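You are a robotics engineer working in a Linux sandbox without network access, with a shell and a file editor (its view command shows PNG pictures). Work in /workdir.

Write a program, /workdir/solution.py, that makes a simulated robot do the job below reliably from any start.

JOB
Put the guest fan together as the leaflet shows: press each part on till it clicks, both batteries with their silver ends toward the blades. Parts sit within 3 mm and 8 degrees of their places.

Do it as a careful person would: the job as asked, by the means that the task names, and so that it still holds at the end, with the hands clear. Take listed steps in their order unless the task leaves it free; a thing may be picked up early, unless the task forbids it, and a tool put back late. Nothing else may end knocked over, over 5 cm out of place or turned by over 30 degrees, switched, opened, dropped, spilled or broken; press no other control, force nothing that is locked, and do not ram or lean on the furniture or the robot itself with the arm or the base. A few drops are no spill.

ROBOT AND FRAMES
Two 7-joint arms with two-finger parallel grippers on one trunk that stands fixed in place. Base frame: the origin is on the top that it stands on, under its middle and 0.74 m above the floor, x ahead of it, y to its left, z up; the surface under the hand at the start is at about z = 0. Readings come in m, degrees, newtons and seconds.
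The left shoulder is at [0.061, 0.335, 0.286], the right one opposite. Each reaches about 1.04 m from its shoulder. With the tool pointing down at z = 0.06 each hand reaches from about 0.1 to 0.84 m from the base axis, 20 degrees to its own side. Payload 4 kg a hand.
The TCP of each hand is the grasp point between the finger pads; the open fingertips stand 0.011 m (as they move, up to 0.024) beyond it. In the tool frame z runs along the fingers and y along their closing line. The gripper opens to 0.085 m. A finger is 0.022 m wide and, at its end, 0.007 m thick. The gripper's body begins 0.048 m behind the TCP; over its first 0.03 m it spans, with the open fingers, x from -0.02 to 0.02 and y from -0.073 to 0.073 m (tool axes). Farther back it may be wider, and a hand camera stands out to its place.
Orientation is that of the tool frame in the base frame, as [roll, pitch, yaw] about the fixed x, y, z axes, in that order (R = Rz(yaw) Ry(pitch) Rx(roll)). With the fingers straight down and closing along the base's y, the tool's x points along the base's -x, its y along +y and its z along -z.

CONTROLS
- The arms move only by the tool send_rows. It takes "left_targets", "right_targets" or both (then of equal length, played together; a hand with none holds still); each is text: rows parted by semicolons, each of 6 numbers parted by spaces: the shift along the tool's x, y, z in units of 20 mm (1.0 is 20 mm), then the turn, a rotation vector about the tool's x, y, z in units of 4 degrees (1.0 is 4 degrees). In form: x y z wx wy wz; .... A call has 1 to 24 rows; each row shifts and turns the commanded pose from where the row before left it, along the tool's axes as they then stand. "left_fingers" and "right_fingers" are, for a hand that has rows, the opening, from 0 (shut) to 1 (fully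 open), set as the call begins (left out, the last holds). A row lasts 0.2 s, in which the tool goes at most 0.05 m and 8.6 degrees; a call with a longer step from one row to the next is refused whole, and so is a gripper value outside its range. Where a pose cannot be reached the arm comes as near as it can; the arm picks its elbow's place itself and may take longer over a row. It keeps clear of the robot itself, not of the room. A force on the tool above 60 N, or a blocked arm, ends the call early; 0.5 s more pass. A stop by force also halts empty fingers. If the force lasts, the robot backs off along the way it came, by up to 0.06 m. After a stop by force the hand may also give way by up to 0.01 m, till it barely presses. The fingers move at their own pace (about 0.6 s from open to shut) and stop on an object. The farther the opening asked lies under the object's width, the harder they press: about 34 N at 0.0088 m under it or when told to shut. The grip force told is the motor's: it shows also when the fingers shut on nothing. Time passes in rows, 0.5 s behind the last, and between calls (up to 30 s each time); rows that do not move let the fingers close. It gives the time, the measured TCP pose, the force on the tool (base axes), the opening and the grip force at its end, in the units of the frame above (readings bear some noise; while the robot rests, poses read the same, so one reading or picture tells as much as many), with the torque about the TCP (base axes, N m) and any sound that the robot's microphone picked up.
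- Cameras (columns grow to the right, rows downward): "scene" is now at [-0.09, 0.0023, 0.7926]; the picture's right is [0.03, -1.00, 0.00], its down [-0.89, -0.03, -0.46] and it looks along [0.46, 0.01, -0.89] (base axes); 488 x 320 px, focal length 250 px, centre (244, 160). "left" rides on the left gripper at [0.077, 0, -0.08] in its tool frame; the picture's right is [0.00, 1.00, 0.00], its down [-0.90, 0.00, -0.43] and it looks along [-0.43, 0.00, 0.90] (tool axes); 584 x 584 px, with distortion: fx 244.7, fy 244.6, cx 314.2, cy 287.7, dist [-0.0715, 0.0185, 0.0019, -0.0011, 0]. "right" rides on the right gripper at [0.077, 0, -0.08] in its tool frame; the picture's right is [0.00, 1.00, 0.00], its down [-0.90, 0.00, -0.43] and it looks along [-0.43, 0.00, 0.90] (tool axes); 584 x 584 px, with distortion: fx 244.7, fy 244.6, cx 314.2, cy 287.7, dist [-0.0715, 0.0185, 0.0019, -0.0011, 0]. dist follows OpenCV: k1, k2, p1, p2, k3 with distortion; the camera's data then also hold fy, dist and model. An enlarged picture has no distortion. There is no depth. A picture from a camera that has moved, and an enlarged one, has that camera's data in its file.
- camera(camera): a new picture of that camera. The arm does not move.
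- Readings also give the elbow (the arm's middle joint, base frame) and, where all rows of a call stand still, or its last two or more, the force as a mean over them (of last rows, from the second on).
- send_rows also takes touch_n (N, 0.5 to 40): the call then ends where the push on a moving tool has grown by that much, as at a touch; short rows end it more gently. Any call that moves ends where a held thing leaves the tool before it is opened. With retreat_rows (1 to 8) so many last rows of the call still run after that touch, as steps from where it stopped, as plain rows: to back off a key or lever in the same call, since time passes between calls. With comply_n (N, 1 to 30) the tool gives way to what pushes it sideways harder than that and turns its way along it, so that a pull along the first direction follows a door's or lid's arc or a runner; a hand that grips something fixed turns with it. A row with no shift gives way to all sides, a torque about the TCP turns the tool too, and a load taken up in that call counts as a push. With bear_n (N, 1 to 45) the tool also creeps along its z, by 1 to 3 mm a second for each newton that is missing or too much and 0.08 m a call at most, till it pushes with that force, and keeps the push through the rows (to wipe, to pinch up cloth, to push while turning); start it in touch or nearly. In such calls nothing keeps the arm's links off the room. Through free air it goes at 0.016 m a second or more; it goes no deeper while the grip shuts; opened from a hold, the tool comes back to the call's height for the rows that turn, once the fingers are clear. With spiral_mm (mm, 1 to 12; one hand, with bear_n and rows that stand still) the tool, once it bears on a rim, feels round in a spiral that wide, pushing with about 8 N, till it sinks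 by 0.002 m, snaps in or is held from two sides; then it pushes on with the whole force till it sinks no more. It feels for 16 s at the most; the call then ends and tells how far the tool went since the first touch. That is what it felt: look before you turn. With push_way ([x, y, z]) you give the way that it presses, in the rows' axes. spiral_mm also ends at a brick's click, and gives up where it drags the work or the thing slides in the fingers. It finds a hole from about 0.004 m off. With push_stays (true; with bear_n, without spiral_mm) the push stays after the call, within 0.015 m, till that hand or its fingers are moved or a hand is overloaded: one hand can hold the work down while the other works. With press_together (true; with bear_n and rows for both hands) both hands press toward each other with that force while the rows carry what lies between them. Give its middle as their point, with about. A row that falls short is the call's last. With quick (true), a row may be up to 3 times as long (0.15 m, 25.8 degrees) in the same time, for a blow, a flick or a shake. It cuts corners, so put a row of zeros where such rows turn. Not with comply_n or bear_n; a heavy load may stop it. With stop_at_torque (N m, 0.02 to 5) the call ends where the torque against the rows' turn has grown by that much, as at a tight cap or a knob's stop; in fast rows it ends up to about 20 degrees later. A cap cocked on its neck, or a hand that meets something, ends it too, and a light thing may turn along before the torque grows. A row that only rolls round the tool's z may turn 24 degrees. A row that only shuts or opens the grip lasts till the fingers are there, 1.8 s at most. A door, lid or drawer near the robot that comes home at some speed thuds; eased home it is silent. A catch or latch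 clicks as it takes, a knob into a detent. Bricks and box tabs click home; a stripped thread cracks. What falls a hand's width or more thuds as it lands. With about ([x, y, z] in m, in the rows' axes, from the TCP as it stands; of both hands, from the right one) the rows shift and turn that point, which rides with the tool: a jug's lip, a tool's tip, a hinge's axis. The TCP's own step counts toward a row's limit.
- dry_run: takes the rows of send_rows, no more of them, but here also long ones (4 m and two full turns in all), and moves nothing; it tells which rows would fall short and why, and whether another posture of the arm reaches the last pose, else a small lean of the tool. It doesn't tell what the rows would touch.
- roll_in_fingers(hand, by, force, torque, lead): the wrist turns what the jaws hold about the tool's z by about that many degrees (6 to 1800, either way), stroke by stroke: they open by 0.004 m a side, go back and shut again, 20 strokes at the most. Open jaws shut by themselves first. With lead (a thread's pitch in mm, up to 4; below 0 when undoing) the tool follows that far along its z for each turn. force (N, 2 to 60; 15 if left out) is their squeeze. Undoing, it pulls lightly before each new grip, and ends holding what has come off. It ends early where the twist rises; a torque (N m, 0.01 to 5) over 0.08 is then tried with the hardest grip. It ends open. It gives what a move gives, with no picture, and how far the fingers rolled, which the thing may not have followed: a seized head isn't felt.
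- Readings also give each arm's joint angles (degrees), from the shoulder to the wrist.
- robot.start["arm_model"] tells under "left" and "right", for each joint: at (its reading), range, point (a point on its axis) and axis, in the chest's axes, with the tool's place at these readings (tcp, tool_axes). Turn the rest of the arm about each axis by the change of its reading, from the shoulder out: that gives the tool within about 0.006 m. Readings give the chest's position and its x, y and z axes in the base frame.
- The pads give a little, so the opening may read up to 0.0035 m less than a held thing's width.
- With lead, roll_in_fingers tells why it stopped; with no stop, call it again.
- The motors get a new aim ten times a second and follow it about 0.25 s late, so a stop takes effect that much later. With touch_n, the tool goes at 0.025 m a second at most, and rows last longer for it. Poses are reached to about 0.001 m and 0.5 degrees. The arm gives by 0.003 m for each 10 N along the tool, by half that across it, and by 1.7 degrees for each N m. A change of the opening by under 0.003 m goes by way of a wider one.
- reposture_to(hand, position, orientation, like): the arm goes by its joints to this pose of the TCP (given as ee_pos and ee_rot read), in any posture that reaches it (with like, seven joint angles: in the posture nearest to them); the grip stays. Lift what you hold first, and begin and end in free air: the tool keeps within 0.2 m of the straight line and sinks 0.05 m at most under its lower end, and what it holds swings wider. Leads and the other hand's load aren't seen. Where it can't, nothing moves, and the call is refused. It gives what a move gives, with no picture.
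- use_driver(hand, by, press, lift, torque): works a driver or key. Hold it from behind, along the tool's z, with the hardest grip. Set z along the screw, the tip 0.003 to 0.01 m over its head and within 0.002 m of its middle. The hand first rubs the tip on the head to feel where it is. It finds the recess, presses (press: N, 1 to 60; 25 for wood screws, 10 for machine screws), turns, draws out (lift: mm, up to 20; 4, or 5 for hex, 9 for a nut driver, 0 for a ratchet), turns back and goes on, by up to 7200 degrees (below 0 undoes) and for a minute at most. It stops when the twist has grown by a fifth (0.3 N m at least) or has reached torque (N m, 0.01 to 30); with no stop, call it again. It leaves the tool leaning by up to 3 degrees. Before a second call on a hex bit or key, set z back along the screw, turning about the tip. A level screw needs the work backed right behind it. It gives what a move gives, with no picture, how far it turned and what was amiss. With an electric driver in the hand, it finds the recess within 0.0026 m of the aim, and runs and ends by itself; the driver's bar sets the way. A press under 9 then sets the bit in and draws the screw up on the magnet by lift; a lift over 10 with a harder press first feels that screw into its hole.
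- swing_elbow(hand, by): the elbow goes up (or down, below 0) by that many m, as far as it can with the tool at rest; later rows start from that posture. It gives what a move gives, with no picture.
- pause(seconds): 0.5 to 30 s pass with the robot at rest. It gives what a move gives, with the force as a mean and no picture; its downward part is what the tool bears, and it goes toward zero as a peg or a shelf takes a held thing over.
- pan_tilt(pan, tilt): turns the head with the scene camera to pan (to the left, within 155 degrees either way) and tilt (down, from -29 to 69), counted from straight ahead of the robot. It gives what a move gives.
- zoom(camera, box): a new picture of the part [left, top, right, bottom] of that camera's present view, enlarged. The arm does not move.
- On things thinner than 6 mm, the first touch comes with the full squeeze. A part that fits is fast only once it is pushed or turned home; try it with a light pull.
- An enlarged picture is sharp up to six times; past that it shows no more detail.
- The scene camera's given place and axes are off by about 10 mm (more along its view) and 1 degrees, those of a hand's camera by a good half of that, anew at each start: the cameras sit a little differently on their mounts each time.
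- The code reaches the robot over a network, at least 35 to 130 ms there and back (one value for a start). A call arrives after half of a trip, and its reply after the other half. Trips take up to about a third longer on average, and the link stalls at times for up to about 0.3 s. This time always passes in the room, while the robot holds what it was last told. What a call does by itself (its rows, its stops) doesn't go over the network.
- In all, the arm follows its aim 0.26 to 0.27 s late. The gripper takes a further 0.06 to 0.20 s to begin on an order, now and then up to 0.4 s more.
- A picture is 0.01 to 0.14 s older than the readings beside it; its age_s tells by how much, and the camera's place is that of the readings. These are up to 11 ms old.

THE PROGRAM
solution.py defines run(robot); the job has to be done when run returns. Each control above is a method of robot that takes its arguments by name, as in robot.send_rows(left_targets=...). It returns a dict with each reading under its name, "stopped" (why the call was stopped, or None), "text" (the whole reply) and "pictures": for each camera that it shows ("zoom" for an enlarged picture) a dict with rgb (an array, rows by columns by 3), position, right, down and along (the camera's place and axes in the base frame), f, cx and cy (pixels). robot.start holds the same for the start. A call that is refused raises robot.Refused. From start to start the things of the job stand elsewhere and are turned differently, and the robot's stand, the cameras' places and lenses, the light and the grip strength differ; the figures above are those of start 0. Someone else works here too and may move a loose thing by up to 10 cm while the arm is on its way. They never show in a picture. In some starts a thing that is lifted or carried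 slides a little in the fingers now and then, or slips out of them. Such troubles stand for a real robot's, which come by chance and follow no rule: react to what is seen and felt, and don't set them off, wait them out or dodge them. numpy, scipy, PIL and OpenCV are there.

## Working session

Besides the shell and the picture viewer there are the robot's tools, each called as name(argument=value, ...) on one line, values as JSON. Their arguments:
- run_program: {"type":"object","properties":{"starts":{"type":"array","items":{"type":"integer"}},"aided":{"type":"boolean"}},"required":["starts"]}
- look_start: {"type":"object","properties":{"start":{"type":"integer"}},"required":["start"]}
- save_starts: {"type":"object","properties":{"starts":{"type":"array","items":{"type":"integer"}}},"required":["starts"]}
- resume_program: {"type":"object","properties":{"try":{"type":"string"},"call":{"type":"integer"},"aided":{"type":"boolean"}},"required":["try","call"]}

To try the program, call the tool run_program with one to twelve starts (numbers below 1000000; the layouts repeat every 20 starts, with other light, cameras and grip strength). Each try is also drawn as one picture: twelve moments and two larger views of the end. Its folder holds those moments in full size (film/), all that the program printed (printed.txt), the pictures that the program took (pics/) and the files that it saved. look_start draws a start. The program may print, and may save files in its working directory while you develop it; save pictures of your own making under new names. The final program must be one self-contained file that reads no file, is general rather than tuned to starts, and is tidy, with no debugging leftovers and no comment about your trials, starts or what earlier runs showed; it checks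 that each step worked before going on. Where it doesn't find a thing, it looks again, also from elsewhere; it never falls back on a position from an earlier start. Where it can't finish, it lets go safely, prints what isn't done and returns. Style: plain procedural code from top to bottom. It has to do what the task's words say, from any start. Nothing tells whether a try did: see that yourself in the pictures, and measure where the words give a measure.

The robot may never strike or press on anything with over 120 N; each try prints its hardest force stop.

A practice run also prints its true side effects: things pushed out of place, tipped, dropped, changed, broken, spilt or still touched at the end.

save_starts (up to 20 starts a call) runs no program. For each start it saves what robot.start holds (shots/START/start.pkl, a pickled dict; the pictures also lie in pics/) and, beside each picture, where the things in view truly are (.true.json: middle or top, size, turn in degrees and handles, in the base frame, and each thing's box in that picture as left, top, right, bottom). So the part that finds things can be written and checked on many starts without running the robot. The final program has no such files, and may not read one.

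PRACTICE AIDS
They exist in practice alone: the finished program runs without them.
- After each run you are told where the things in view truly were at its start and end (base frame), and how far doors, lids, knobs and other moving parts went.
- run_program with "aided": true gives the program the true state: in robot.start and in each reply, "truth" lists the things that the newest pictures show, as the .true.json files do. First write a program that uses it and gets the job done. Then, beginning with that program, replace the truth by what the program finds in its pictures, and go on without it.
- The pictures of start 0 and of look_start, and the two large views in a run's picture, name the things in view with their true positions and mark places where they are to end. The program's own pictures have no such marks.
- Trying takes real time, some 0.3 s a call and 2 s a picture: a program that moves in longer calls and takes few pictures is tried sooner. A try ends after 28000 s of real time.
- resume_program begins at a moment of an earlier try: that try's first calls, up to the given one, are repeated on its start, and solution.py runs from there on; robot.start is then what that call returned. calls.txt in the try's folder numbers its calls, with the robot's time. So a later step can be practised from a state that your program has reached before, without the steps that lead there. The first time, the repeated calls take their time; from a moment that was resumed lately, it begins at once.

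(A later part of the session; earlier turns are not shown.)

```bash
cd /workdir && cat src/p1.py
```

```text
"""Put the guest fan together: motor, rotor, rotor cap, guard, two batteries, cover, switch cap.

Lengths are in metres, angles in degrees. A pose is a pair (position, rotation matrix).
A part's pose is that of the middle of its foot. The fan body's pose is that of the middle of
its head, with x along the handle.
"""
import cv2
import numpy as np
from scipy.optimize import least_squares
from scipy.spatial import ConvexHull
from scipy.spatial.transform import Rotation

UP = np.array([0.0, 0.0, 1.0])
HANDS = ("left", "right")
SIDE = {"left": 1, "right": -1}
SHOULDER = {"left": np.array([0.061, 0.335, 0.286]), "right": np.array([0.061, -0.335, 0.286])}
UPPER_ARM, FOREARM, HAND_LENGTH = 0.421, 0.314, 0.31
FULL_OPENING, FINGER_HALF_WIDTH = 0.085, 0.011
# Balls (x, y, z, radius) in the tool frame that hold the gripper, its cameras and the wrist.
HAND_BALLS = np.array([[0, 0.012, 0.012, 0.013], [0, -0.012, 0.012, 0.013], [0, 0.04, -0.04, 0.025],
                       [0, -0.04, -0.04, 0.025], [0.083, 0, -0.093, 0.03], [0.055, 0.03, -0.16, 0.025],
                       [0.055, -0.03, -0.16, 0.025], [0, 0, -0.1, 0.045], [0, 0, -0.2, 0.047], [0, 0, -0.3, 0.06]])
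# The robot's own upright posts (x, y, radius, top): the arms' feet and the head's pole.
POSTS = [(0.061, 0.335, 0.055, 0.34), (0.061, -0.335, 0.055, 0.34), (0.03, 0.0, 0.05, 0.03), (-0.02, 0.0, 0.04, 0.9)]
LEAFLET_HALF_WIDTH, LEAFLET_TOP, LEAFLET_LEAN = 0.21, 0.265, 27.0
TRAY_HALF, TRAY_FLOOR, TRAY_RIM = np.array([0.14, 0.12]), 0.005, 0.012
CARRY_HEIGHT = 0.064

# width: across the grip; tip: height of the fingertips above the foot; least: the lowest that a corner of a
# leaning finger may come; entry: height of the foot when it first meets the fan; spins: turns that leave it alike;
# plan: seen from above, it lies within the second figure of a line that reaches the first figure along x.
ANY_TURN = tuple(range(0, 360, 15))
PARTS = {
    "motor": dict(width=0.024, tip=0.0095, least=0.009, height=0.030, entry=0.012, spins=ANY_TURN, plan=(0, 0.012)),
    "rotor": dict(width=0.0238, tip=0.0085, least=0.008, height=0.022, entry=0.035, spins=ANY_TURN, plan=(0, 0.044)),
    "rotor cap": dict(width=0.021, tip=0.0025, least=0.0018, height=0.011, entry=0.043, spins=ANY_TURN, plan=(0, 0.0105)),
    "guard": dict(width=0.035, tip=0.020, least=0.019, height=0.033, entry=0.027, spins=ANY_TURN, plan=(0, 0.056)),
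    "battery": dict(width=0.014, tip=0.003, least=0.0018, height=0.014, entry=0.024, spins=(0,), plan=(0.019, 0.008)),
    "cover": dict(width=0.029, tip=0.006, least=0.003, height=0.018, entry=0.027, spins=(0, 180), plan=(0.048, 0.017)),
    "switch cap": dict(width=0.014, tip=0.0056, least=0.002, height=0.012, entry=0.020, spins=ANY_TURN, plan=(0, 0.007)),
}
# The hardest that a part is pressed, in N. The cover clicks easily and would twist in the fingers under more.
FORCES = dict.fromkeys(PARTS, 18) | {"cover": 12, "switch cap": 28}
# Where a part catches on an edge, it is tried again this far along and across the handle, and turned by this much.
NUDGES = [(0, 0, 0), (-0.0006, 0.0008, 0), (0.0006, -0.0008, 0), (-0.001, 0, 0.7), (0.001, 0, -0.7), (0, 0.0015, 0), (0, -0.0015, 0)]
COLOURS = {"rotor": "teal", "battery": "blue", "switch cap": "orange"}
# The leaflet's steps: the part, and where its foot belongs along the handle and in height.
STEPS = [("motor", 0.0, 0.0045), ("rotor", 0.0, 0.021), ("rotor cap", 0.0, 0.038), ("guard", 0.0, 0.021),
         ("battery", 0.10605, 0.012), ("battery", 0.16305, 0.012), ("cover", 0.1343, 0.012), ("switch cap", 0.064, 0.012)]
CROSSES = np.array([[0.08875, 0.00165, 0.0123], [0.14575, 0.00165, 0.0123]])

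state = {}


class Trouble(Exception):
    """A step did not go as planned and has to be begun again."""


# ---------------------------------------------------------------- geometry

def unit(v):
    return v / max(np.linalg.norm(v), 1e-12)


def wrap(angle):
    return (angle + 180.0) % 360.0 - 180.0


def turn(axis, angle):
    """The rotation about the axis "x", "y" or "z"."""
    i = "xyz".index(axis)
    j, k = (i + 1) % 3, (i + 2) % 3
    R = np.eye(3)
    R[j, j] = R[k, k] = np.cos(np.radians(angle))
    R[k, j] = np.sin(np.radians(angle))
    R[j, k] = -R[k, j]
    return R


def heading(v):
    return float(np.degrees(np.arctan2(v[1], v[0])))


def towards(angle):
    return np.array([np.cos(np.radians(angle)), np.sin(np.radians(angle)), 0.0])


def placed(pose, points):
    """Points given in the frame of this pose, in the frame that the pose is given in."""
    return pose[0] + np.asarray(points, float) @ pose[1].T


def chain(outer, inner):
    return placed(outer, inner[0]), outer[1] @ inner[1]


def inverse(pose):
    return -pose[1].T @ pose[0], pose[1].T


def raised(pose, by):
    return pose[0] + by * UP, pose[1]


def drawn_back(tool, by):
    """The tool's pose moved upwards along the faces of its pads."""
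    closing = tool[1][:, 1]
    return tool[0] + by * unit(UP - closing[2] * closing), tool[1]


def apart(one, other):
    """The distance over the table between two poses."""
    return float(np.linalg.norm((one[0] - other[0])[:2]))


def between(start, goal, count):
    """Poses along the straight line from start to goal, turned like the goal."""
    return [(start[0] + share * (goal[0] - start[0]), goal[1]) for share in np.linspace(0, 1, count + 1)]


def tilt_of(pose):
    return float(np.degrees(np.arccos(np.clip(pose[1][2, 2], -1, 1))))


def spun(pose, angle):
    return pose[0], pose[1] @ turn("z", angle)


def seat_of(step):
    _, along, height = STEPS[step]
    return chain(state["body"], (np.array([along, 0.0, height]), np.eye(3)))


def tool_axes(yaw, lean=0.0):
    """Fingers down, the camera looking towards yaw, the wrist leaning that way by lean."""
    return turn("z", yaw) @ np.diag([-1.0, 1.0, -1.0]) @ turn("y", lean)


def tool_yaw(R):
    return heading(R[:, 1]) - 90.0


def fingertip(width):
    """How far the fingertips stand beyond the TCP at this opening."""
    return float(np.interp(width, [0, 0.015, 0.026, 0.038, 0.051, 0.065, 0.085],
                           [0.0238, 0.0242, 0.0238, 0.0229, 0.0208, 0.0176, 0.011]))


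def wrist_from_shoulder(hand, pose):
    return pose[0] - HAND_LENGTH * pose[1][:, 2] - SHOULDER[hand]


def wrist_twist(hand, pose):
    """About the last joint's angle: 0 with the camera on the side away from the shoulder."""
    return wrap(tool_yaw(pose[1]) + 180.0 - heading(wrist_from_shoulder(hand, pose)))


def upright_posture(hand, pose):
    """Rough joint angles for this pose with the elbow on top."""
    w = wrist_from_shoulder(hand, pose)
    span = min(np.linalg.norm(w), UPPER_ARM + FOREARM - 0.001)
    bend = np.arccos(max(-1.0, (span ** 2 - UPPER_ARM ** 2 - FOREARM ** 2) / (2 * UPPER_ARM * FOREARM)))
    lift = np.arccos(w[2] / np.linalg.norm(w)) - np.arctan2(FOREARM * np.sin(bend), UPPER_ARM + FOREARM * np.cos(bend))
    wrist = (turn("z", heading(w)) @ turn("y", np.degrees(lift + bend))).T @ pose[1]
    rolls = [-heading(w), heading(wrist[:, 2]), heading(wrist[2] * [1, -1, 0])]
    first, fifth, last = (SIDE[hand] * wrap(roll) for roll in rolls)
    return [first, float(np.degrees(lift)), 0.0, float(np.degrees(bend)), fifth, float(np.degrees(np.arccos(wrist[2, 2]))), last]


def leaflet_gap(pose):
    """How far the hand is from the leaflet, whose pose is that of its lower edge, with x into it."""
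    if state["leaflet"] is None:
        return 1.0
    x, y, z = placed(chain(inverse(state["leaflet"]), pose), HAND_BALLS[:, :3]).T
    before = z * np.sin(np.radians(LEAFLET_LEAN)) - x * np.cos(np.radians(LEAFLET_LEAN))
    return float((np.maximum(before, np.maximum(abs(y) - LEAFLET_HALF_WIDTH, z - LEAFLET_TOP)) - HAND_BALLS[:, 3]).min())


def post_gap(pose):
    x, y, z = placed(pose, HAND_BALLS[:, :3]).T
    return float(min((np.maximum(np.hypot(x - px, y - py) - radius, z - top) - HAND_BALLS[:, 3]).min()
                     for px, py, radius, top in POSTS))


def strain(hand, pose):
    """How awkward this pose is for the hand: 0 for an easy one, over 10 for one that it cannot take."""
    span = np.linalg.norm(wrist_from_shoulder(hand, pose))
    twist, (*_, forearm_roll, _, wrist_roll) = abs(wrist_twist(hand, pose)), upright_posture(hand, pose)
    excesses = [(0.31 - span) / 0.011, (span - 0.67) / 0.015, (twist - 70) / 60, (twist - 125) / 12,
                (abs(forearm_roll) - 25) / 30, (abs(wrist_roll) - 135) / 12,
                (0.035 - leaflet_gap(pose)) / 0.009, (0.045 - post_gap(pose)) / 0.008]
    return sum(max(0.0, excess) ** 2 for excess in excesses)


# ---------------------------------------------------------------- moving

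def call(control, **arguments):
    reply = getattr(state["robot"], control)(**arguments)
    if "left_ee_pos" in reply:
        state["reading"] = reply
    state["heard"] += [line for line in reply["text"].splitlines() if line.startswith("heard")]
    return reply


def reading(hand, name):
    return state["reading"][hand + "_" + name]


def measured(hand, reply=None):
    reply = reply or state["reading"]
    return np.array(reply[hand + "_ee_pos"], float), Rotation.from_euler("xyz", reply[hand + "_ee_rot"], degrees=True).as_matrix()


def clicked():
    return any("snap" in sound or "click" in sound for sound in state["heard"])


def rows_through(start, poses, step):
    """The rows that lead from start through poses, and the pose that each row ends at."""
    rows, ends = [], []
    p, R = start
    for goal, axes in poses:
        twist = Rotation.from_matrix(R.T @ axes).as_rotvec()
        count = int(max(1, np.ceil(np.linalg.norm(goal - p) / step), np.ceil(np.degrees(np.linalg.norm(twist)) / 8.4)))
        shift, part_turn = (goal - p) / count, Rotation.from_rotvec(twist / count).as_matrix()
        for _ in range(count):
            rows.append(np.r_[R.T @ shift / 0.02, np.degrees(twist) / count / 4])
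            p, R = p + shift, R @ part_turn
            ends.append((p, R))
    return rows, ends


def follow(hand, poses, step=0.04, opening=None, rest=0, again=True, **options):
    """Send the hand through poses. Returns whether a touch ended it; any other stop is trouble."""
    rows, ends = rows_through(state["aim"][hand], poses, step)
    rows, ends = rows + [np.zeros(6)] * rest, ends + ends[-1:] * rest
    if opening is not None:
        options[hand + "_fingers"] = float(np.clip(opening / FULL_OPENING, 0, 1))
    state["parked"][hand], fell_short = False, False
    for first in range(0, len(rows), 24):
        before = state["aim"][hand][0]
        text = "; ".join(" ".join("%.4f" % v for v in row) for row in rows[first:first + 24])
        reply = call("send_rows", **{hand + "_targets": text}, **options)
        p, R = state["aim"][hand] = ends[first:first + 24][-1]
        fell_short |= "out of reach" in reply["text"]
        if reply["stopped"] and "as was asked" in reply["stopped"]:
            way = unit(p - before)
            state["aim"][hand] = measured(hand) if fell_short else (before + way * ((measured(hand)[0] - before) @ way), R)
            return True
        if reply["stopped"]:
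            state["aim"][hand] = measured(hand)
            raise Trouble(reply["stopped"])
    if fell_short:
        state["aim"][hand] = measured(hand)
    return fell_short and again and follow(hand, poses[-1:], step, rest=rest, again=False, **options)


def move(hand, poses, **options):
    """Move through free air; the aim is kept in step with where the hand really goes."""
    if follow(hand, poses, **options):
        raise Trouble("the %s hand touched something on its way" % hand)
    (p, R), (at, axes) = state["aim"][hand], measured(hand)
    off = Rotation.from_matrix(R.T @ axes).as_rotvec()
    state["aim"][hand] = (p + 0.3 * (at - p), R @ Rotation.from_rotvec(0.3 * off).as_matrix())


def set_fingers(hand, opening):
    follow(hand, [state["aim"][hand]], opening=opening, rest=4)


def settle(hand, pose, within=0.0004, tries=10):
    """Nudge the hand till its fingertips really stand where this pose has them. Returns how far off they are."""
    tips = [0, 0, 0.024]
    for attempt in range(tries + 1):
        off = placed(pose, tips) - placed(measured(hand), tips)
        if np.linalg.norm(off * [1, 1, 0.6]) < within * (1 + attempt / 14) or attempt == tries:
            break
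        if np.linalg.norm(off) > 0.006 or abs(reading(hand, "wrist_force")[2]) > 6:
            raise Trouble("the %s hand does not get to its place" % hand)
        follow(hand, [(state["aim"][hand][0] + 0.55 * off, state["aim"][hand][1])])
    return float(np.linalg.norm(off[:2]))


def route(hand, start, goal, bow=0.0):
    """Poses from start to goal, bowed to the left, that do not wind the wrist up and keep off the shoulder and the leaflet."""
    wrists = [wrist_from_shoulder(hand, pose) for pose in (start, goal)]
    swing = wrist_twist(hand, goal) - wrist_twist(hand, start) + wrap(heading(wrists[1]) - heading(wrists[0]))
    rest = Rotation.from_matrix(start[1].T @ turn("z", -swing) @ goal[1]).as_rotvec()
    least_span = min([0.32] + [np.hypot(*wrist[:2]) for wrist in wrists])
    least_gap = min(0.03, leaflet_gap(start), leaflet_gap(goal))
    way = goal[0] - start[0]
    count = int(max(np.hypot(np.linalg.norm(way), 3 * bow) / 0.024, np.hypot(swing, np.degrees(np.linalg.norm(rest))) / 8)) + 1
    poses = []
    for share in np.arange(1, count) / count:
        p = start[0] + share * way + bow * np.sin(np.pi * share) * unit(np.cross(UP, way))
        R = turn("z", share * swing) @ start[1] @ Rotation.from_rotvec(share * rest).as_matrix()
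        outwards = wrist_from_shoulder(hand, (p, R)) * [1, 1, 0]
        p = p + unit(outwards) * max(0.0, least_span - np.linalg.norm(outwards))
        while leaflet_gap((p, R)) < least_gap:
            p = p - 0.004 * state["leaflet"][1][:, 0]
        poses.append((p, R))
    return poses + [goal]


def fly(hand, poses, rest=0, **options):
    """Move through poses leg by leg, and between the legs bring the elbow back on top if it has swung to a side."""
    leg = []
    for number, pose in enumerate(poses, 1):
        leg.append(pose)
        turned = state["aim"][hand][1].T @ pose[1]
        if number < len(poses) and turned[2, 2] > 0.96 and turned[0, 0] > 0.4:
            continue
        move(hand, leg, rest=rest * (number == len(poses)), **options)
        leg, elbow = [], np.array(reading(hand, "elbow"))
        aside = SIDE[hand] * (elbow - SHOULDER[hand]) @ towards(heading(wrist_from_shoulder(hand, pose)) + 90)
        if abs(aside) > 0.16 or aside > 0.05 and SIDE[hand] * elbow[1] > 0.42:
            note("swing", hand, elbow, round(aside, 2))
            call("swing_elbow", hand=hand, by=0.3)
            move(hand, [pose], rest=rest * (number == len(poses)))


def park_pose(hand):
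    out = 10.0 * SIDE[hand]
    R = tool_axes(out + 180, 30)
    return SHOULDER[hand] + 0.28 * towards(out) + 0.49 * UP + HAND_LENGTH * R[:, 2], R


def aloft(hand, pose, height):
    """An easy pose at this height, more or less over the given one."""
    outwards = (pose[0] - SHOULDER[hand]) * [1, 1, 0]
    p = SHOULDER[hand] + unit(outwards) * np.clip(np.linalg.norm(outwards), 0.33, 0.56)
    return np.array([min(p[0], 0.42), p[1], height]), tool_axes(heading(outwards) + 180, 10)


def lift_to(hand, height):
    pose = state["aim"][hand]
    if pose[0][2] < height:
        move(hand, [raised(pose, height - pose[0][2])], step=0.02)


def park(hand):
    """Take the hand out of the way of the other one and of the scene camera."""
    if state["parked"][hand]:
        return
    lift_to(hand, 0.11)
    pose = state["aim"][hand]
    if pose[0][2] < 0.3:
        fly(hand, route(hand, pose, aloft(hand, pose, 0.2)))
    lift_to(hand, 0.38)
    goal = park_pose(hand)
    call("reposture_to", hand=hand, position=goal[0].tolist(), like=upright_posture(hand, goal),
         orientation=Rotation.from_matrix(goal[1]).as_euler("xyz", degrees=True).tolist())
    state["aim"][hand], state["parked"][hand] = measured(hand), True


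def travel(hand, goal, **options):
    """Bring the hand to a pose above the things on the table, with the other hand out of the way."""
    park(HANDS[1 - HANDS.index(hand)])
    start, poses = state["aim"][hand], []
    if state["parked"][hand]:
        poses = route(hand, start, aloft(hand, goal, 0.3))
        start = poses[-1]
    fly(hand, poses + (clear_route if state["held"] else route)(hand, start, goal), **options)
```

```bash
cd /workdir && cat src/p4.py | head -420
```

```text
# ---------------------------------------------------------------- keeping clear of things

def obstacles(but=None, but_kind=None):
    """Points along the upper edges of all that stands on the table."""
    things = [(thing["kind"], thing["pose"]) for thing in state["things"] if thing is not but and thing["kind"] != but_kind]
    things += [("body", state["body"])] + [(STEPS[step][0], seat_of(step)) for step in range(state["step"])]
    return np.concatenate([placed(pose, FOOTPRINTS[kind]) for kind, pose in things])


def near(points, position, distance):
    return points[np.linalg.norm(points[:, :2] - position[:2], axis=1) < distance]


def finger_gap(tool, opening, points, width=0.0):
    """How near the fingers come to these points while they close from this opening to that width."""
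    x, y, z = placed(inverse(tool), points).T
    above = fingertip(opening) - z
    outer = opening / 2 + np.interp(above, [0.002, 0.006, 0.02, 0.07], [0.007, 0.012, 0.014, 0.05])
    return float(np.max([abs(x) - FINGER_HALF_WIDTH, abs(y) - outer, width / 2 - abs(y), -above], axis=0).min(initial=1.0))


def lowest_corner(tool, opening):
    """The height of the lowest corner of the fingers."""
    corners = [[a * FINGER_HALF_WIDTH, b * (opening / 2 + 0.007), fingertip(opening)] for a in (1, -1) for b in (1, -1)]
    return float(placed(tool, corners)[:, 2].min())


def hand_gap(tool, points):
    """How near the gripper's body and its camera come to the table or to these points."""
    middles, radii = placed(tool, HAND_BALLS[2:, :3]), HAND_BALLS[2:, 3]
    distances = np.linalg.norm(middles[:, None] - points, axis=2).min(1, initial=1.0)
    return float((np.minimum(distances, middles[:, 2] - TRAY_FLOOR) - radii).min())


def tallest_under(tool, points):
    """The height of the tallest of these points under the held part; 0 if there is none."""
    length, radius = PARTS[state["held"]["kind"]]["plan"]
    position, axes = chain(tool, state["held"]["in_hand"])
    x, y, _ = ((points - position) @ turn("z", heading(axes[:, 0]))).T
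    return float(points[np.hypot(np.maximum(abs(x) - length, 0), y) < radius + 0.007, 2].max(initial=0.0))


def exposure(poses, points):
    """The length of a route with the held part. Stretches over other things, where it could not fall softly, count sixfold."""
    return sum(apart(before, pose) * (1 + 5 * (tallest_under(pose, points) > 0)) for before, pose in zip(poses, poses[1:]))


def clear_route(hand, start, goal):
    """A route for the held part that leads round the other things where that is easy."""
    points, widest = obstacles(), max(0.38, abs(start[0][1]), abs(goal[0][1])) + 0.01
    routes = [route(hand, start, goal, bow) for bow in (0, 0.035, -0.035, 0.07, -0.07, 0.12, -0.12)]
    routes = routes[:1] + [poses for poses in routes[1:] if max(abs(p[1]) for p, _ in poses) < widest]
    return min(routes, key=lambda poses: exposure([start] + poses, points) + 0.05 * max(strain(hand, pose) for pose in poses))


def skim_height(start, goal):
    """The lowest that the held part's foot may be on the straight way between these poses of the tool."""
    held, points, poses = state["held"], obstacles(), between(start, goal, 14)
    height = max(tallest_under(pose, points) for pose in poses) + 0.007
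    while height < CARRY_HEIGHT and min(finger_gap(raised(pose, height - chain(pose, held["in_hand"])[0][2]), held["grip"]["width"], points)
                                        for pose in poses) < 0.005:
        height += 0.003
    return min(height, CARRY_HEIGHT)


# ---------------------------------------------------------------- choosing grips

def make_grip(kind, yaw, lean, shift, slack, width=None):
    """A way to hold a part: the tool's pose in the part's frame, and the opening to come down with."""
    part = PARTS[kind]
    width = width or part["width"]
    R = tool_axes(yaw, lean)
    low_corner = FINGER_HALF_WIDTH * abs(R[2, 0]) - shift * R[2, 0]
    tips = max(part["tip"], part["least"] + low_corner) * UP + shift * R[:, 0]
    cost = (lean / 20) ** 2 + (abs(shift) / 0.004) ** 2 * (kind != "switch cap") + (0.014 - slack) / 0.006
    return dict(pose=(tips - fingertip(width) * R[:, 2], R), width=width, opening=width + slack, cost=cost,
                name=(kind, yaw, lean, shift, width))


def grips_for(kind):
    leans = {"cover": (-12, 0, 12, 25, 38), "battery": (-10, 0, 10)}.get(kind, (-15, -8, 0, 8, 15, 22))
    shifts = {"switch cap": (-0.0042, 0.0042, 0.006), "cover": (0,), "battery": (0,)}.get(kind, (-0.003, 0, 0.003))
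    return [make_grip(kind, yaw, lean, shift, slack) for yaw in ((0, 180) if kind == "battery" else (0,))
            for lean in leans for shift in shifts for slack in (0.012, 0.005)]


def spare_grips_for(kind):
    """Grips that do for moving a part to a better place, though not for fitting it."""
    if kind == "battery":
        across = [make_grip(kind, yaw, 0, shift, 0.005) for yaw in (0, 180) for shift in (-0.01, 0.01)]
        return across + [make_grip(kind, yaw, lean, shift, 0.012, width=0.051)
                         for yaw in (90, -90) for lean in (-15, 0, 15, 25) for shift in (-0.005, 0, 0.005)]
    if kind == "cover":
        return [make_grip(kind, 0, lean, shift, 0.008) for lean in (-10, 0, 10) for shift in (-0.02, 0.02)]
    return []


def tipped_grips_for(kind):
    """Grips round the middle of a part that has tipped over."""
    part = PARTS[kind]
    if kind == "cover":
        ways = [(turn("x", roll) @ tool_axes(0, lean), 0.0175) for roll in (90, -90) for lean in (-15, 0, 15)]
        holds = [(0, -0.004, 0.0), (0, -0.001, 0.5)]
    else:
        ways = [(tool_axes(0, lean), part["width"]) for lean in range(-180, 180, 10)]
        holds = [(shift, depth, 400 * (0.005 - depth) + 150 * abs(shift)) for shift in (0, 0.004, -0.004, 0.007, -0.007) for depth in (0.002, 0.0035, 0.005)]
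    middle = min(part["height"] / 2, 0.009) * UP
    return [dict(pose=(middle + R @ [shift, 0, depth - fingertip(width)], R), width=width, opening=width + slack, cost=cost + (0.014 - slack) / 0.006,
                 name=(kind, "tipped", R[:, 2].round(2), shift, depth))
            for R, width in ways for shift, depth, cost in holds for slack in (0.012, 0.005)]


def gripping(kind, pose, grip):
    """The tool's pose for this grip on a part at this pose. The pads stay upright where the part leans only slightly."""
    position, axes = chain(pose, grip["pose"])
    if abs(axes[2, 1]) > 0.25:
        return position, axes
    levelling = Rotation.align_vectors([axes[:, 1] * [1, 1, 0]], [axes[:, 1]])[0].as_matrix()
    middle = middle_of(kind, pose)
    return middle + levelling @ (position - middle) + abs(axes[2, 1]) * grip["width"] / 2 * UP, levelling @ axes


def most_upright(kind, grip):
    """The most upright pose in which a part held thus can be let go, relative to a place on the table."""
    turns = [turn("x", roll) @ tool_axes(0, lean) for roll in ((0, 50, -50) if kind == "cover" else (0,)) for lean in range(-50, 51, 10)]
    choices = []
    for R in [grip["pose"][1]] + turns:
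        part = chain((np.zeros(3), R), inverse(grip["pose"]))
        lift = -min(lowest_of(kind, part), lowest_corner((np.zeros(3), R), grip["width"]))
        if hand_gap((lift * UP, R), np.zeros((0, 3))) > 0:
            choices.append((tilt_of(part) / 10 + 600 * (lowest_of(kind, part) + lift), (np.array([0, 0, part[0][2] + lift]), part[1])))
    return min(choices, key=lambda choice: choice[0])


def best_rescue(thing):
    """The cost, hand, grip and turn for picking up a part that leans, lies on something or has tipped over."""
    kind, pose = thing["kind"], thing["pose"]
    tipped = tilt_of(pose) > 40
    if tipped and kind in ("rotor", "guard"):
        return np.inf, None, None, None
    points = near(obstacles(but=thing), pose[0], 0.2)
    close, floor = near(points, pose[0], 0.075), max(floor_at(pose[0]), lowest_of(kind, pose))
    spins = PARTS[kind]["spins"]
    choices = [(np.inf, None, None, None)]
    for grip in tipped_grips_for(kind) if tipped else grips_for(kind) + spare_grips_for(kind):
        tools = [(spin, gripping(kind, spun(pose, spin), grip)) for spin in spins]
        tools = [(spin, tool) for spin, tool in tools if tool[1][2, 2] < -0.65 and abs(tool[1][2, 1]) < (0.2 if tipped else 0.55)
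                 and lowest_corner(tool, grip["opening"]) > floor + 0.0012 and hand_gap(tool, points) > 0]
        left_over = most_upright(kind, grip)[0] if tools else 0
        for spin, tool in tools:
            crowding = max(0.0, 0.003 - finger_gap(tool, grip["opening"], close, grip["width"]))
            cost = grip["cost"] + left_over + 30 * chain(spun(pose, spin), grip["pose"])[1][2, 1] ** 2 + min(25.0, (crowding / 0.001) ** 2)
            choices += [(cost + max(strain(hand, tool), strain(hand, raised(tool, 0.065))) + 6 * failures(hand, tool), hand, grip, spin) for hand in HANDS]
    return min(choices, key=lambda choice: choice[0])


def slot_height(grip, spin):
    """How far above its seat the switch cap is when the fingers are about to meet the guard or the cover."""
    edges = np.array([[-0.0087, 0, 0.0222], [-0.011, 0, 0.0254], [0.009, 0, 0.018]])
    pose = chain((np.zeros(3), turn("z", spin)), grip["pose"])
    for height in np.arange(0.005, 0.03, 0.0005):
        if finger_gap(raised(pose, height), grip["opening"], edges) > 0.001:
            break
    return height


def failures(hand, tool):
    """How often this hand has failed in about this pose during the present step."""
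    return sum(hand == other and np.linalg.norm(tool[0] - bad[0]) < 0.03 and np.trace(tool[1].T @ bad[1]) > 2.85
               for other, bad in state["failed"])


def easiest_spin(hand, pose, grip, spins, points=None):
    """The cost and the turn with which the hand best holds a part at this pose."""
    choices = []
    for spin in spins:
        tool = chain(spun(pose, spin), grip["pose"])
        cost = max(strain(hand, tool), strain(hand, raised(tool, 0.065)))
        if points is not None and cost < 30:
            cost += min(12.0, (max(0.0, 0.004 - finger_gap(tool, grip["opening"], points)) / 0.0016) ** 2)
            cost += 6 * failures(hand, tool)
        choices.append((cost, spin))
    return min(choices)


def easiest_seating(hand, grip, step):
    kind = STEPS[step][0]
    if kind != "switch cap":
        return easiest_spin(hand, seat_of(step), grip, PARTS[kind]["spins"])
    return min((easiest_spin(hand, seat_of(step), grip, [spin])[0] + (slot_height(grip, spin) / 0.008) ** 3, spin)
               for spin in (0, 180))


def best_pick(thing, grips, step=None):
    """The cost, hand, grip and turn for picking a thing up; with a step, for fitting it too."""
    points = near(obstacles(but=thing), thing["pose"][0], 0.075)
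    choices = []
    for hand in HANDS:
        for grip in grips:
            cost, spin = easiest_spin(hand, thing["pose"], grip, PARTS[thing["kind"]]["spins"], points)
            if step is not None and cost < 30:
                cost += easiest_seating(hand, grip, step)[0]
            choices.append((cost + grip["cost"] + 0.4 * state["parked"][hand], hand, grip, spin))
    return min(choices, key=lambda choice: choice[0])


def free_spots(kind, close_to):
    """Places on the bare table or on a tray with room for this part, the nearest and most central first."""
    points, room = obstacles(), sum(PARTS[kind]["plan"]) + 0.025
    spots = [np.array([x, y, 0.0]) for x in np.arange(0.16, 0.47, 0.02) for y in np.arange(-0.36, 0.37, 0.02)]
    if state["leaflet"] is not None:
        spots = [spot for spot in spots if placed(inverse(state["leaflet"]), spot)[0] < -room - 0.03]
    spots = [spot + floor_at(spot) * UP for spot in spots if not len(near(points, spot, room))]
    return sorted(spots, key=lambda spot: np.linalg.norm((spot - close_to)[:2]) + 3 * max(0.0, abs(spot[1]) - 0.16))


def stopovers(hand):
    """Poses to set the held part down at, the best first: near by, and easy to fit from."""
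    held, here, points = state["held"], held_pose(hand)[0], obstacles()
    kind, lying = held["kind"], most_upright(held["kind"], held["grip"])[1]
    upright, best = [grip for grip in grips_for(kind) if grip["cost"] < 0.4], []
    for spot in free_spots(kind, here)[:60:8]:
        choices = []
        for spin in range(0, 360, 30):
            pose = chain((spot, turn("z", spin)), lying)
            tool = tool_for(pose)
            cost = max(strain(hand, tool), strain(hand, raised(tool, 0.065))) + 5 * np.linalg.norm(spot - here)
            cost += 20 * (hand_gap(tool, points) < 0 or finger_gap(tool, held["grip"]["opening"], points) < 0.005)
            if len(PARTS[kind]["spins"]) < 3 and cost < 10:
                cost += min(10.0, best_pick(dict(kind=kind, pose=(spot, turn("z", spin))), upright, held["step"])[0]) - 10
            choices.append((cost, pose))
        best.append(min(choices, key=lambda choice: choice[0]))
    return [pose for cost, pose in sorted(best, key=lambda choice: choice[0]) if cost < 20]


# ---------------------------------------------------------------- handling parts

def holding(hand):
    held = state["held"]
    return held is not None and reading(hand, "finger_force") > 8 and reading(hand, "gripper_width") > min(0.008, held["grip"]["width"] / 2)


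def tool_for(part_pose):
    """The tool's pose that has the held part at this pose."""
    return chain(part_pose, inverse(state["held"]["in_hand"]))


def held_pose(hand):
    return chain(measured(hand), state["held"]["in_hand"])


def push(hand):
    return reading(hand, "wrist_force")[2]


def pick_up(hand, thing, grip, spin):
    kind, pose, pictures = thing["kind"], thing["pose"], []
    tool = gripping(kind, spun(pose, spin), grip)
    state["last_place"] = pose[0]
    travel(hand, drawn_back(tool, 0.085), opening=grip["opening"], rest=2)
    if lies_well(kind, pose):
        pictures.append(look(hand, kind, pose, 0.025))
        pose = measure_part(kind, pose, pictures[0])
        tool = gripping(kind, spun(pose, spin), grip)
    clear = placed(pose, SHAPES[kind]["points"])[:, 2].max() + 0.008 - lowest_corner(tool, grip["opening"])
    move(hand, [drawn_back(tool, clear)], step=0.02, rest=2)
    pictures.append(look(hand, kind, pose, 0.006))
    thing["pose"] = confirm_part(kind, pose, pictures)
    pose = spun(thing["pose"], spin)
    tool = gripping(kind, pose, grip)
    state["failed"].append((hand, tool))
    move(hand, [drawn_back(tool, clear)], step=0.01)
    if follow(hand, [tool], step=0.003, touch_n=4):
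        short = measured(hand)[0][2] - tool[0][2]
        if short > 0.002:
            raise Trouble("a finger came down on something beside the %s" % kind)
        tool = raised(tool, max(0.0, short) + 0.001)
        move(hand, [tool])
    settle(hand, tool, within=0.0005, tries=5)
    set_fingers(hand, 0.0)
    found, nominal = chain(inverse(measured(hand)), pose), inverse(grip["pose"])
    lean = np.degrees(Rotation.from_matrix(found[1] @ nominal[1].T).as_rotvec()[1])
    in_hand = (np.array([found[0][0], nominal[0][1], found[0][2]]), turn("y", lean) @ nominal[1])
    state["held"] = dict(kind=kind, step=state["step"], hand=hand, grip=grip, spin=spin, in_hand=in_hand, as_gripped=in_hand)
    state["things"] = [other for other in state["things"] if other is not thing]
    check_held(hand)
    state["failed"].pop()
    move(hand, [raised(state["aim"][hand], CARRY_HEIGHT - min(pose[0][2], lowest_of(kind, pose)))], step=0.012)


def carry(hand, part_pose):
    """Bring the held part over this pose."""
    lift_to(hand, measured(hand)[0][2] + CARRY_HEIGHT - held_pose(hand)[0][2] - 0.002)
    travel(hand, tool_for(raised(part_pose, CARRY_HEIGHT - part_pose[0][2])))
    if not holding(hand):
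        raise Trouble("the %s is no longer held" % state["held"]["kind"])


def let_go(hand):
    """Take the load off the fingers, open them a little and draw them up."""
    if push(hand) > 3:
        follow(hand, [raised(state["aim"][hand], min(0.008, (push(hand) - 2) / 3000))])
    set_fingers(hand, state["held"]["grip"]["width"] + 0.008)
    state["held"] = None
    move(hand, [drawn_back(state["aim"][hand], 0.03)], step=0.008)
    lift_to(hand, 0.11)


def set_down(hand):
    """Stand the held part on a free place of the table or of a tray, as upright as the grip allows."""
    kind = state["held"]["kind"]
    for pose in stopovers(hand)[:4]:
        state["last_place"] = pose[0]
        carry(hand, pose)
        if not follow(hand, [tool_for(raised(pose, 0.01))], step=0.005, touch_n=3):
            follow(hand, [tool_for(raised(pose, -0.008))], step=0.0015, touch_n=3)
        position, axes = held_pose(hand)
        if position[2] < pose[0][2] + 0.007:
            let_go(hand)
            state["things"].append(dict(kind=kind, pose=(np.r_[position[:2], floor_at(position)], turn("z", heading(axes[:, 0])))))
            return
    raise Trouble("there is no free place for the %s" % kind)


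def line_up(hand, step, spin, height):
    """Bring the held part this high over its seat, looking at the fan and at the part on the way."""
    lift_to(hand, measured(hand)[0][2] + CARRY_HEIGHT - held_pose(hand)[0][2] - 0.002)
    measure_body(hand, tool_for(raised(spun(seat_of(step), spin), CARRY_HEIGHT - STEPS[step][2])))
    check_held(hand)
    seat, here = spun(seat_of(step), spin), state["aim"][hand]
    low = max(height + seat[0][2], skim_height(here, tool_for(seat)))
    note("skim", round(low * 1e3), (placed(inverse(state["body"]), held_pose(hand)[0]) * 1e3).round())
    move(hand, [raised(here, low - held_pose(hand)[0][2])], step=0.012)
    move(hand, [tool_for(raised(seat, low - seat[0][2]))], step=0.015)
    move(hand, [tool_for(raised(seat, height))], step=0.005, touch_n=5, rest=2)
    return seat


def hold_at(hand, part_pose):
    """Look at the held part once more and bring it exactly to this pose."""
    check_held(hand)
    move(hand, [tool_for(part_pose)], step=0.005)
    settle(hand, tool_for(part_pose))


def press(hand, force, above_seat):
    """Push down till it clicks. above_seat() tells how far the part still has to go. Returns whether it clicked."""
    follow(hand, [raised(state["aim"][hand], -above_seat() - 0.001)], step=0.001, touch_n=min(9, force / 2))
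    for _ in range(30):
        trace(hand, above_seat())
        if clicked() and push(hand) > 6 or push(hand) > (force if above_seat() < 0.0065 else 8) or above_seat() < -0.005:
            break
        follow(hand, [raised(state["aim"][hand], -0.001)], rest=1)
    return clicked()


def press_on(hand, step):
    """Press the held part home and let go of it."""
    kind, _, seat_height = STEPS[step]
    height = PARTS[kind]["entry"] + 0.005 - seat_height
    for nudges in (NUDGES[:3], NUDGES):
        spin = easiest_seating(hand, state["held"]["grip"], step)[1]
        seat = line_up(hand, step, spin, height)
        for along, across, twist in nudges:
            hold_at(hand, chain(seat_of(step), (np.array([along, across, height]), turn("z", spin + twist))))
            before = state["aim"][hand]
            if press(hand, FORCES[kind], lambda: held_pose(hand)[0][2] - seat[0][2]):
                let_go(hand)
                return
            move(hand, [before], step=0.004, rest=2)
    raise Trouble("the %s does not click" % kind)


def set_on_stem(hand, step):
    """The fingers do not fit between guard and cover, so the switch cap is first set loosely on its stem."""
    grip = state["held"]["grip"]
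    spin = easiest_seating(hand, grip, step)[1]
    seat = line_up(hand, step, spin, slot_height(grip, spin) + 0.007)
    hold_at(hand, raised(seat, slot_height(grip, spin) + 0.007))
    lowest = tool_for(raised(seat, slot_height(grip, wrap(heading(seat[1][:, 0]) - heading(state["body"][1][:, 0])))))
    follow(hand, [lowest], step=0.001, touch_n=2.5)
    lowest = raised(lowest, max(0.0, measured(hand)[0][2] - lowest[0][2]))
    if settle(hand, lowest, within=0.00035, tries=28) > 0.001:
        raise Trouble("the switch cap does not come over its stem")
    let_go(hand)


def best_poke(step):
    """The cost, the hand and its pose relative to the seat for pressing the switch cap with a corner of the shut fingers."""
    choices = []
    for yaw, lean, along in ((180, 36, -0.0003), (180, 31, -0.0016), (0, -33, -0.001), (0, 51, 0.0006)):
        for roll in (-15, 0, 15):
            R = turn("x", roll) @ tool_axes(yaw, lean)
            corner = R @ [-np.sign(lean) * FINGER_HALF_WIDTH, 0, fingertip(0.0)]
            touch = (np.array([along, 0, PARTS["switch cap"]["height"]]) - corner, R)
            tool = chain(seat_of(step), touch)
            for hand in HANDS:
                cost = max(strain(hand, tool), strain(hand, raised(tool, 0.07))) + 0.4 * state["parked"][hand]
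                choices.append((cost + abs(roll) / 8 + (lean < 0) + 200 * abs(along) + 6 * failures(hand, tool), hand, touch))
    return min(choices, key=lambda choice: choice[0])


def poke_home(step):
    """Press the switch cap home where it stands on its stem."""
    cost, hand, touch = best_poke(step)
    note("poke", round(cost, 1), hand, touch[1][:, 2].round(2))
    state["failed"].append((hand, chain(seat_of(step), touch)))
    for shift in (0.0, 0.0008, -0.0008):
        set_fingers(hand, 0.0)
        measure_body(hand, raised(chain(seat_of(step), touch), 0.07))
        move(hand, [raised(chain(seat_of(step), touch), 0.07)])
        move(hand, [raised(chain(seat_of(step), touch), 0.016)], step=0.005, touch_n=5)
        tool = chain(seat_of(step), (touch[0] + [shift, 0, 0], touch[1]))
        move(hand, [raised(tool, 0.012)], step=0.005)
        settle(hand, raised(tool, 0.012))
        home = press(hand, FORCES["switch cap"], lambda: measured(hand)[0][2] - tool[0][2])
        move(hand, [raised(state["aim"][hand], 0.025)], step=0.008)
        move(hand, [raised(tool, 0.07)], step=0.02)
```

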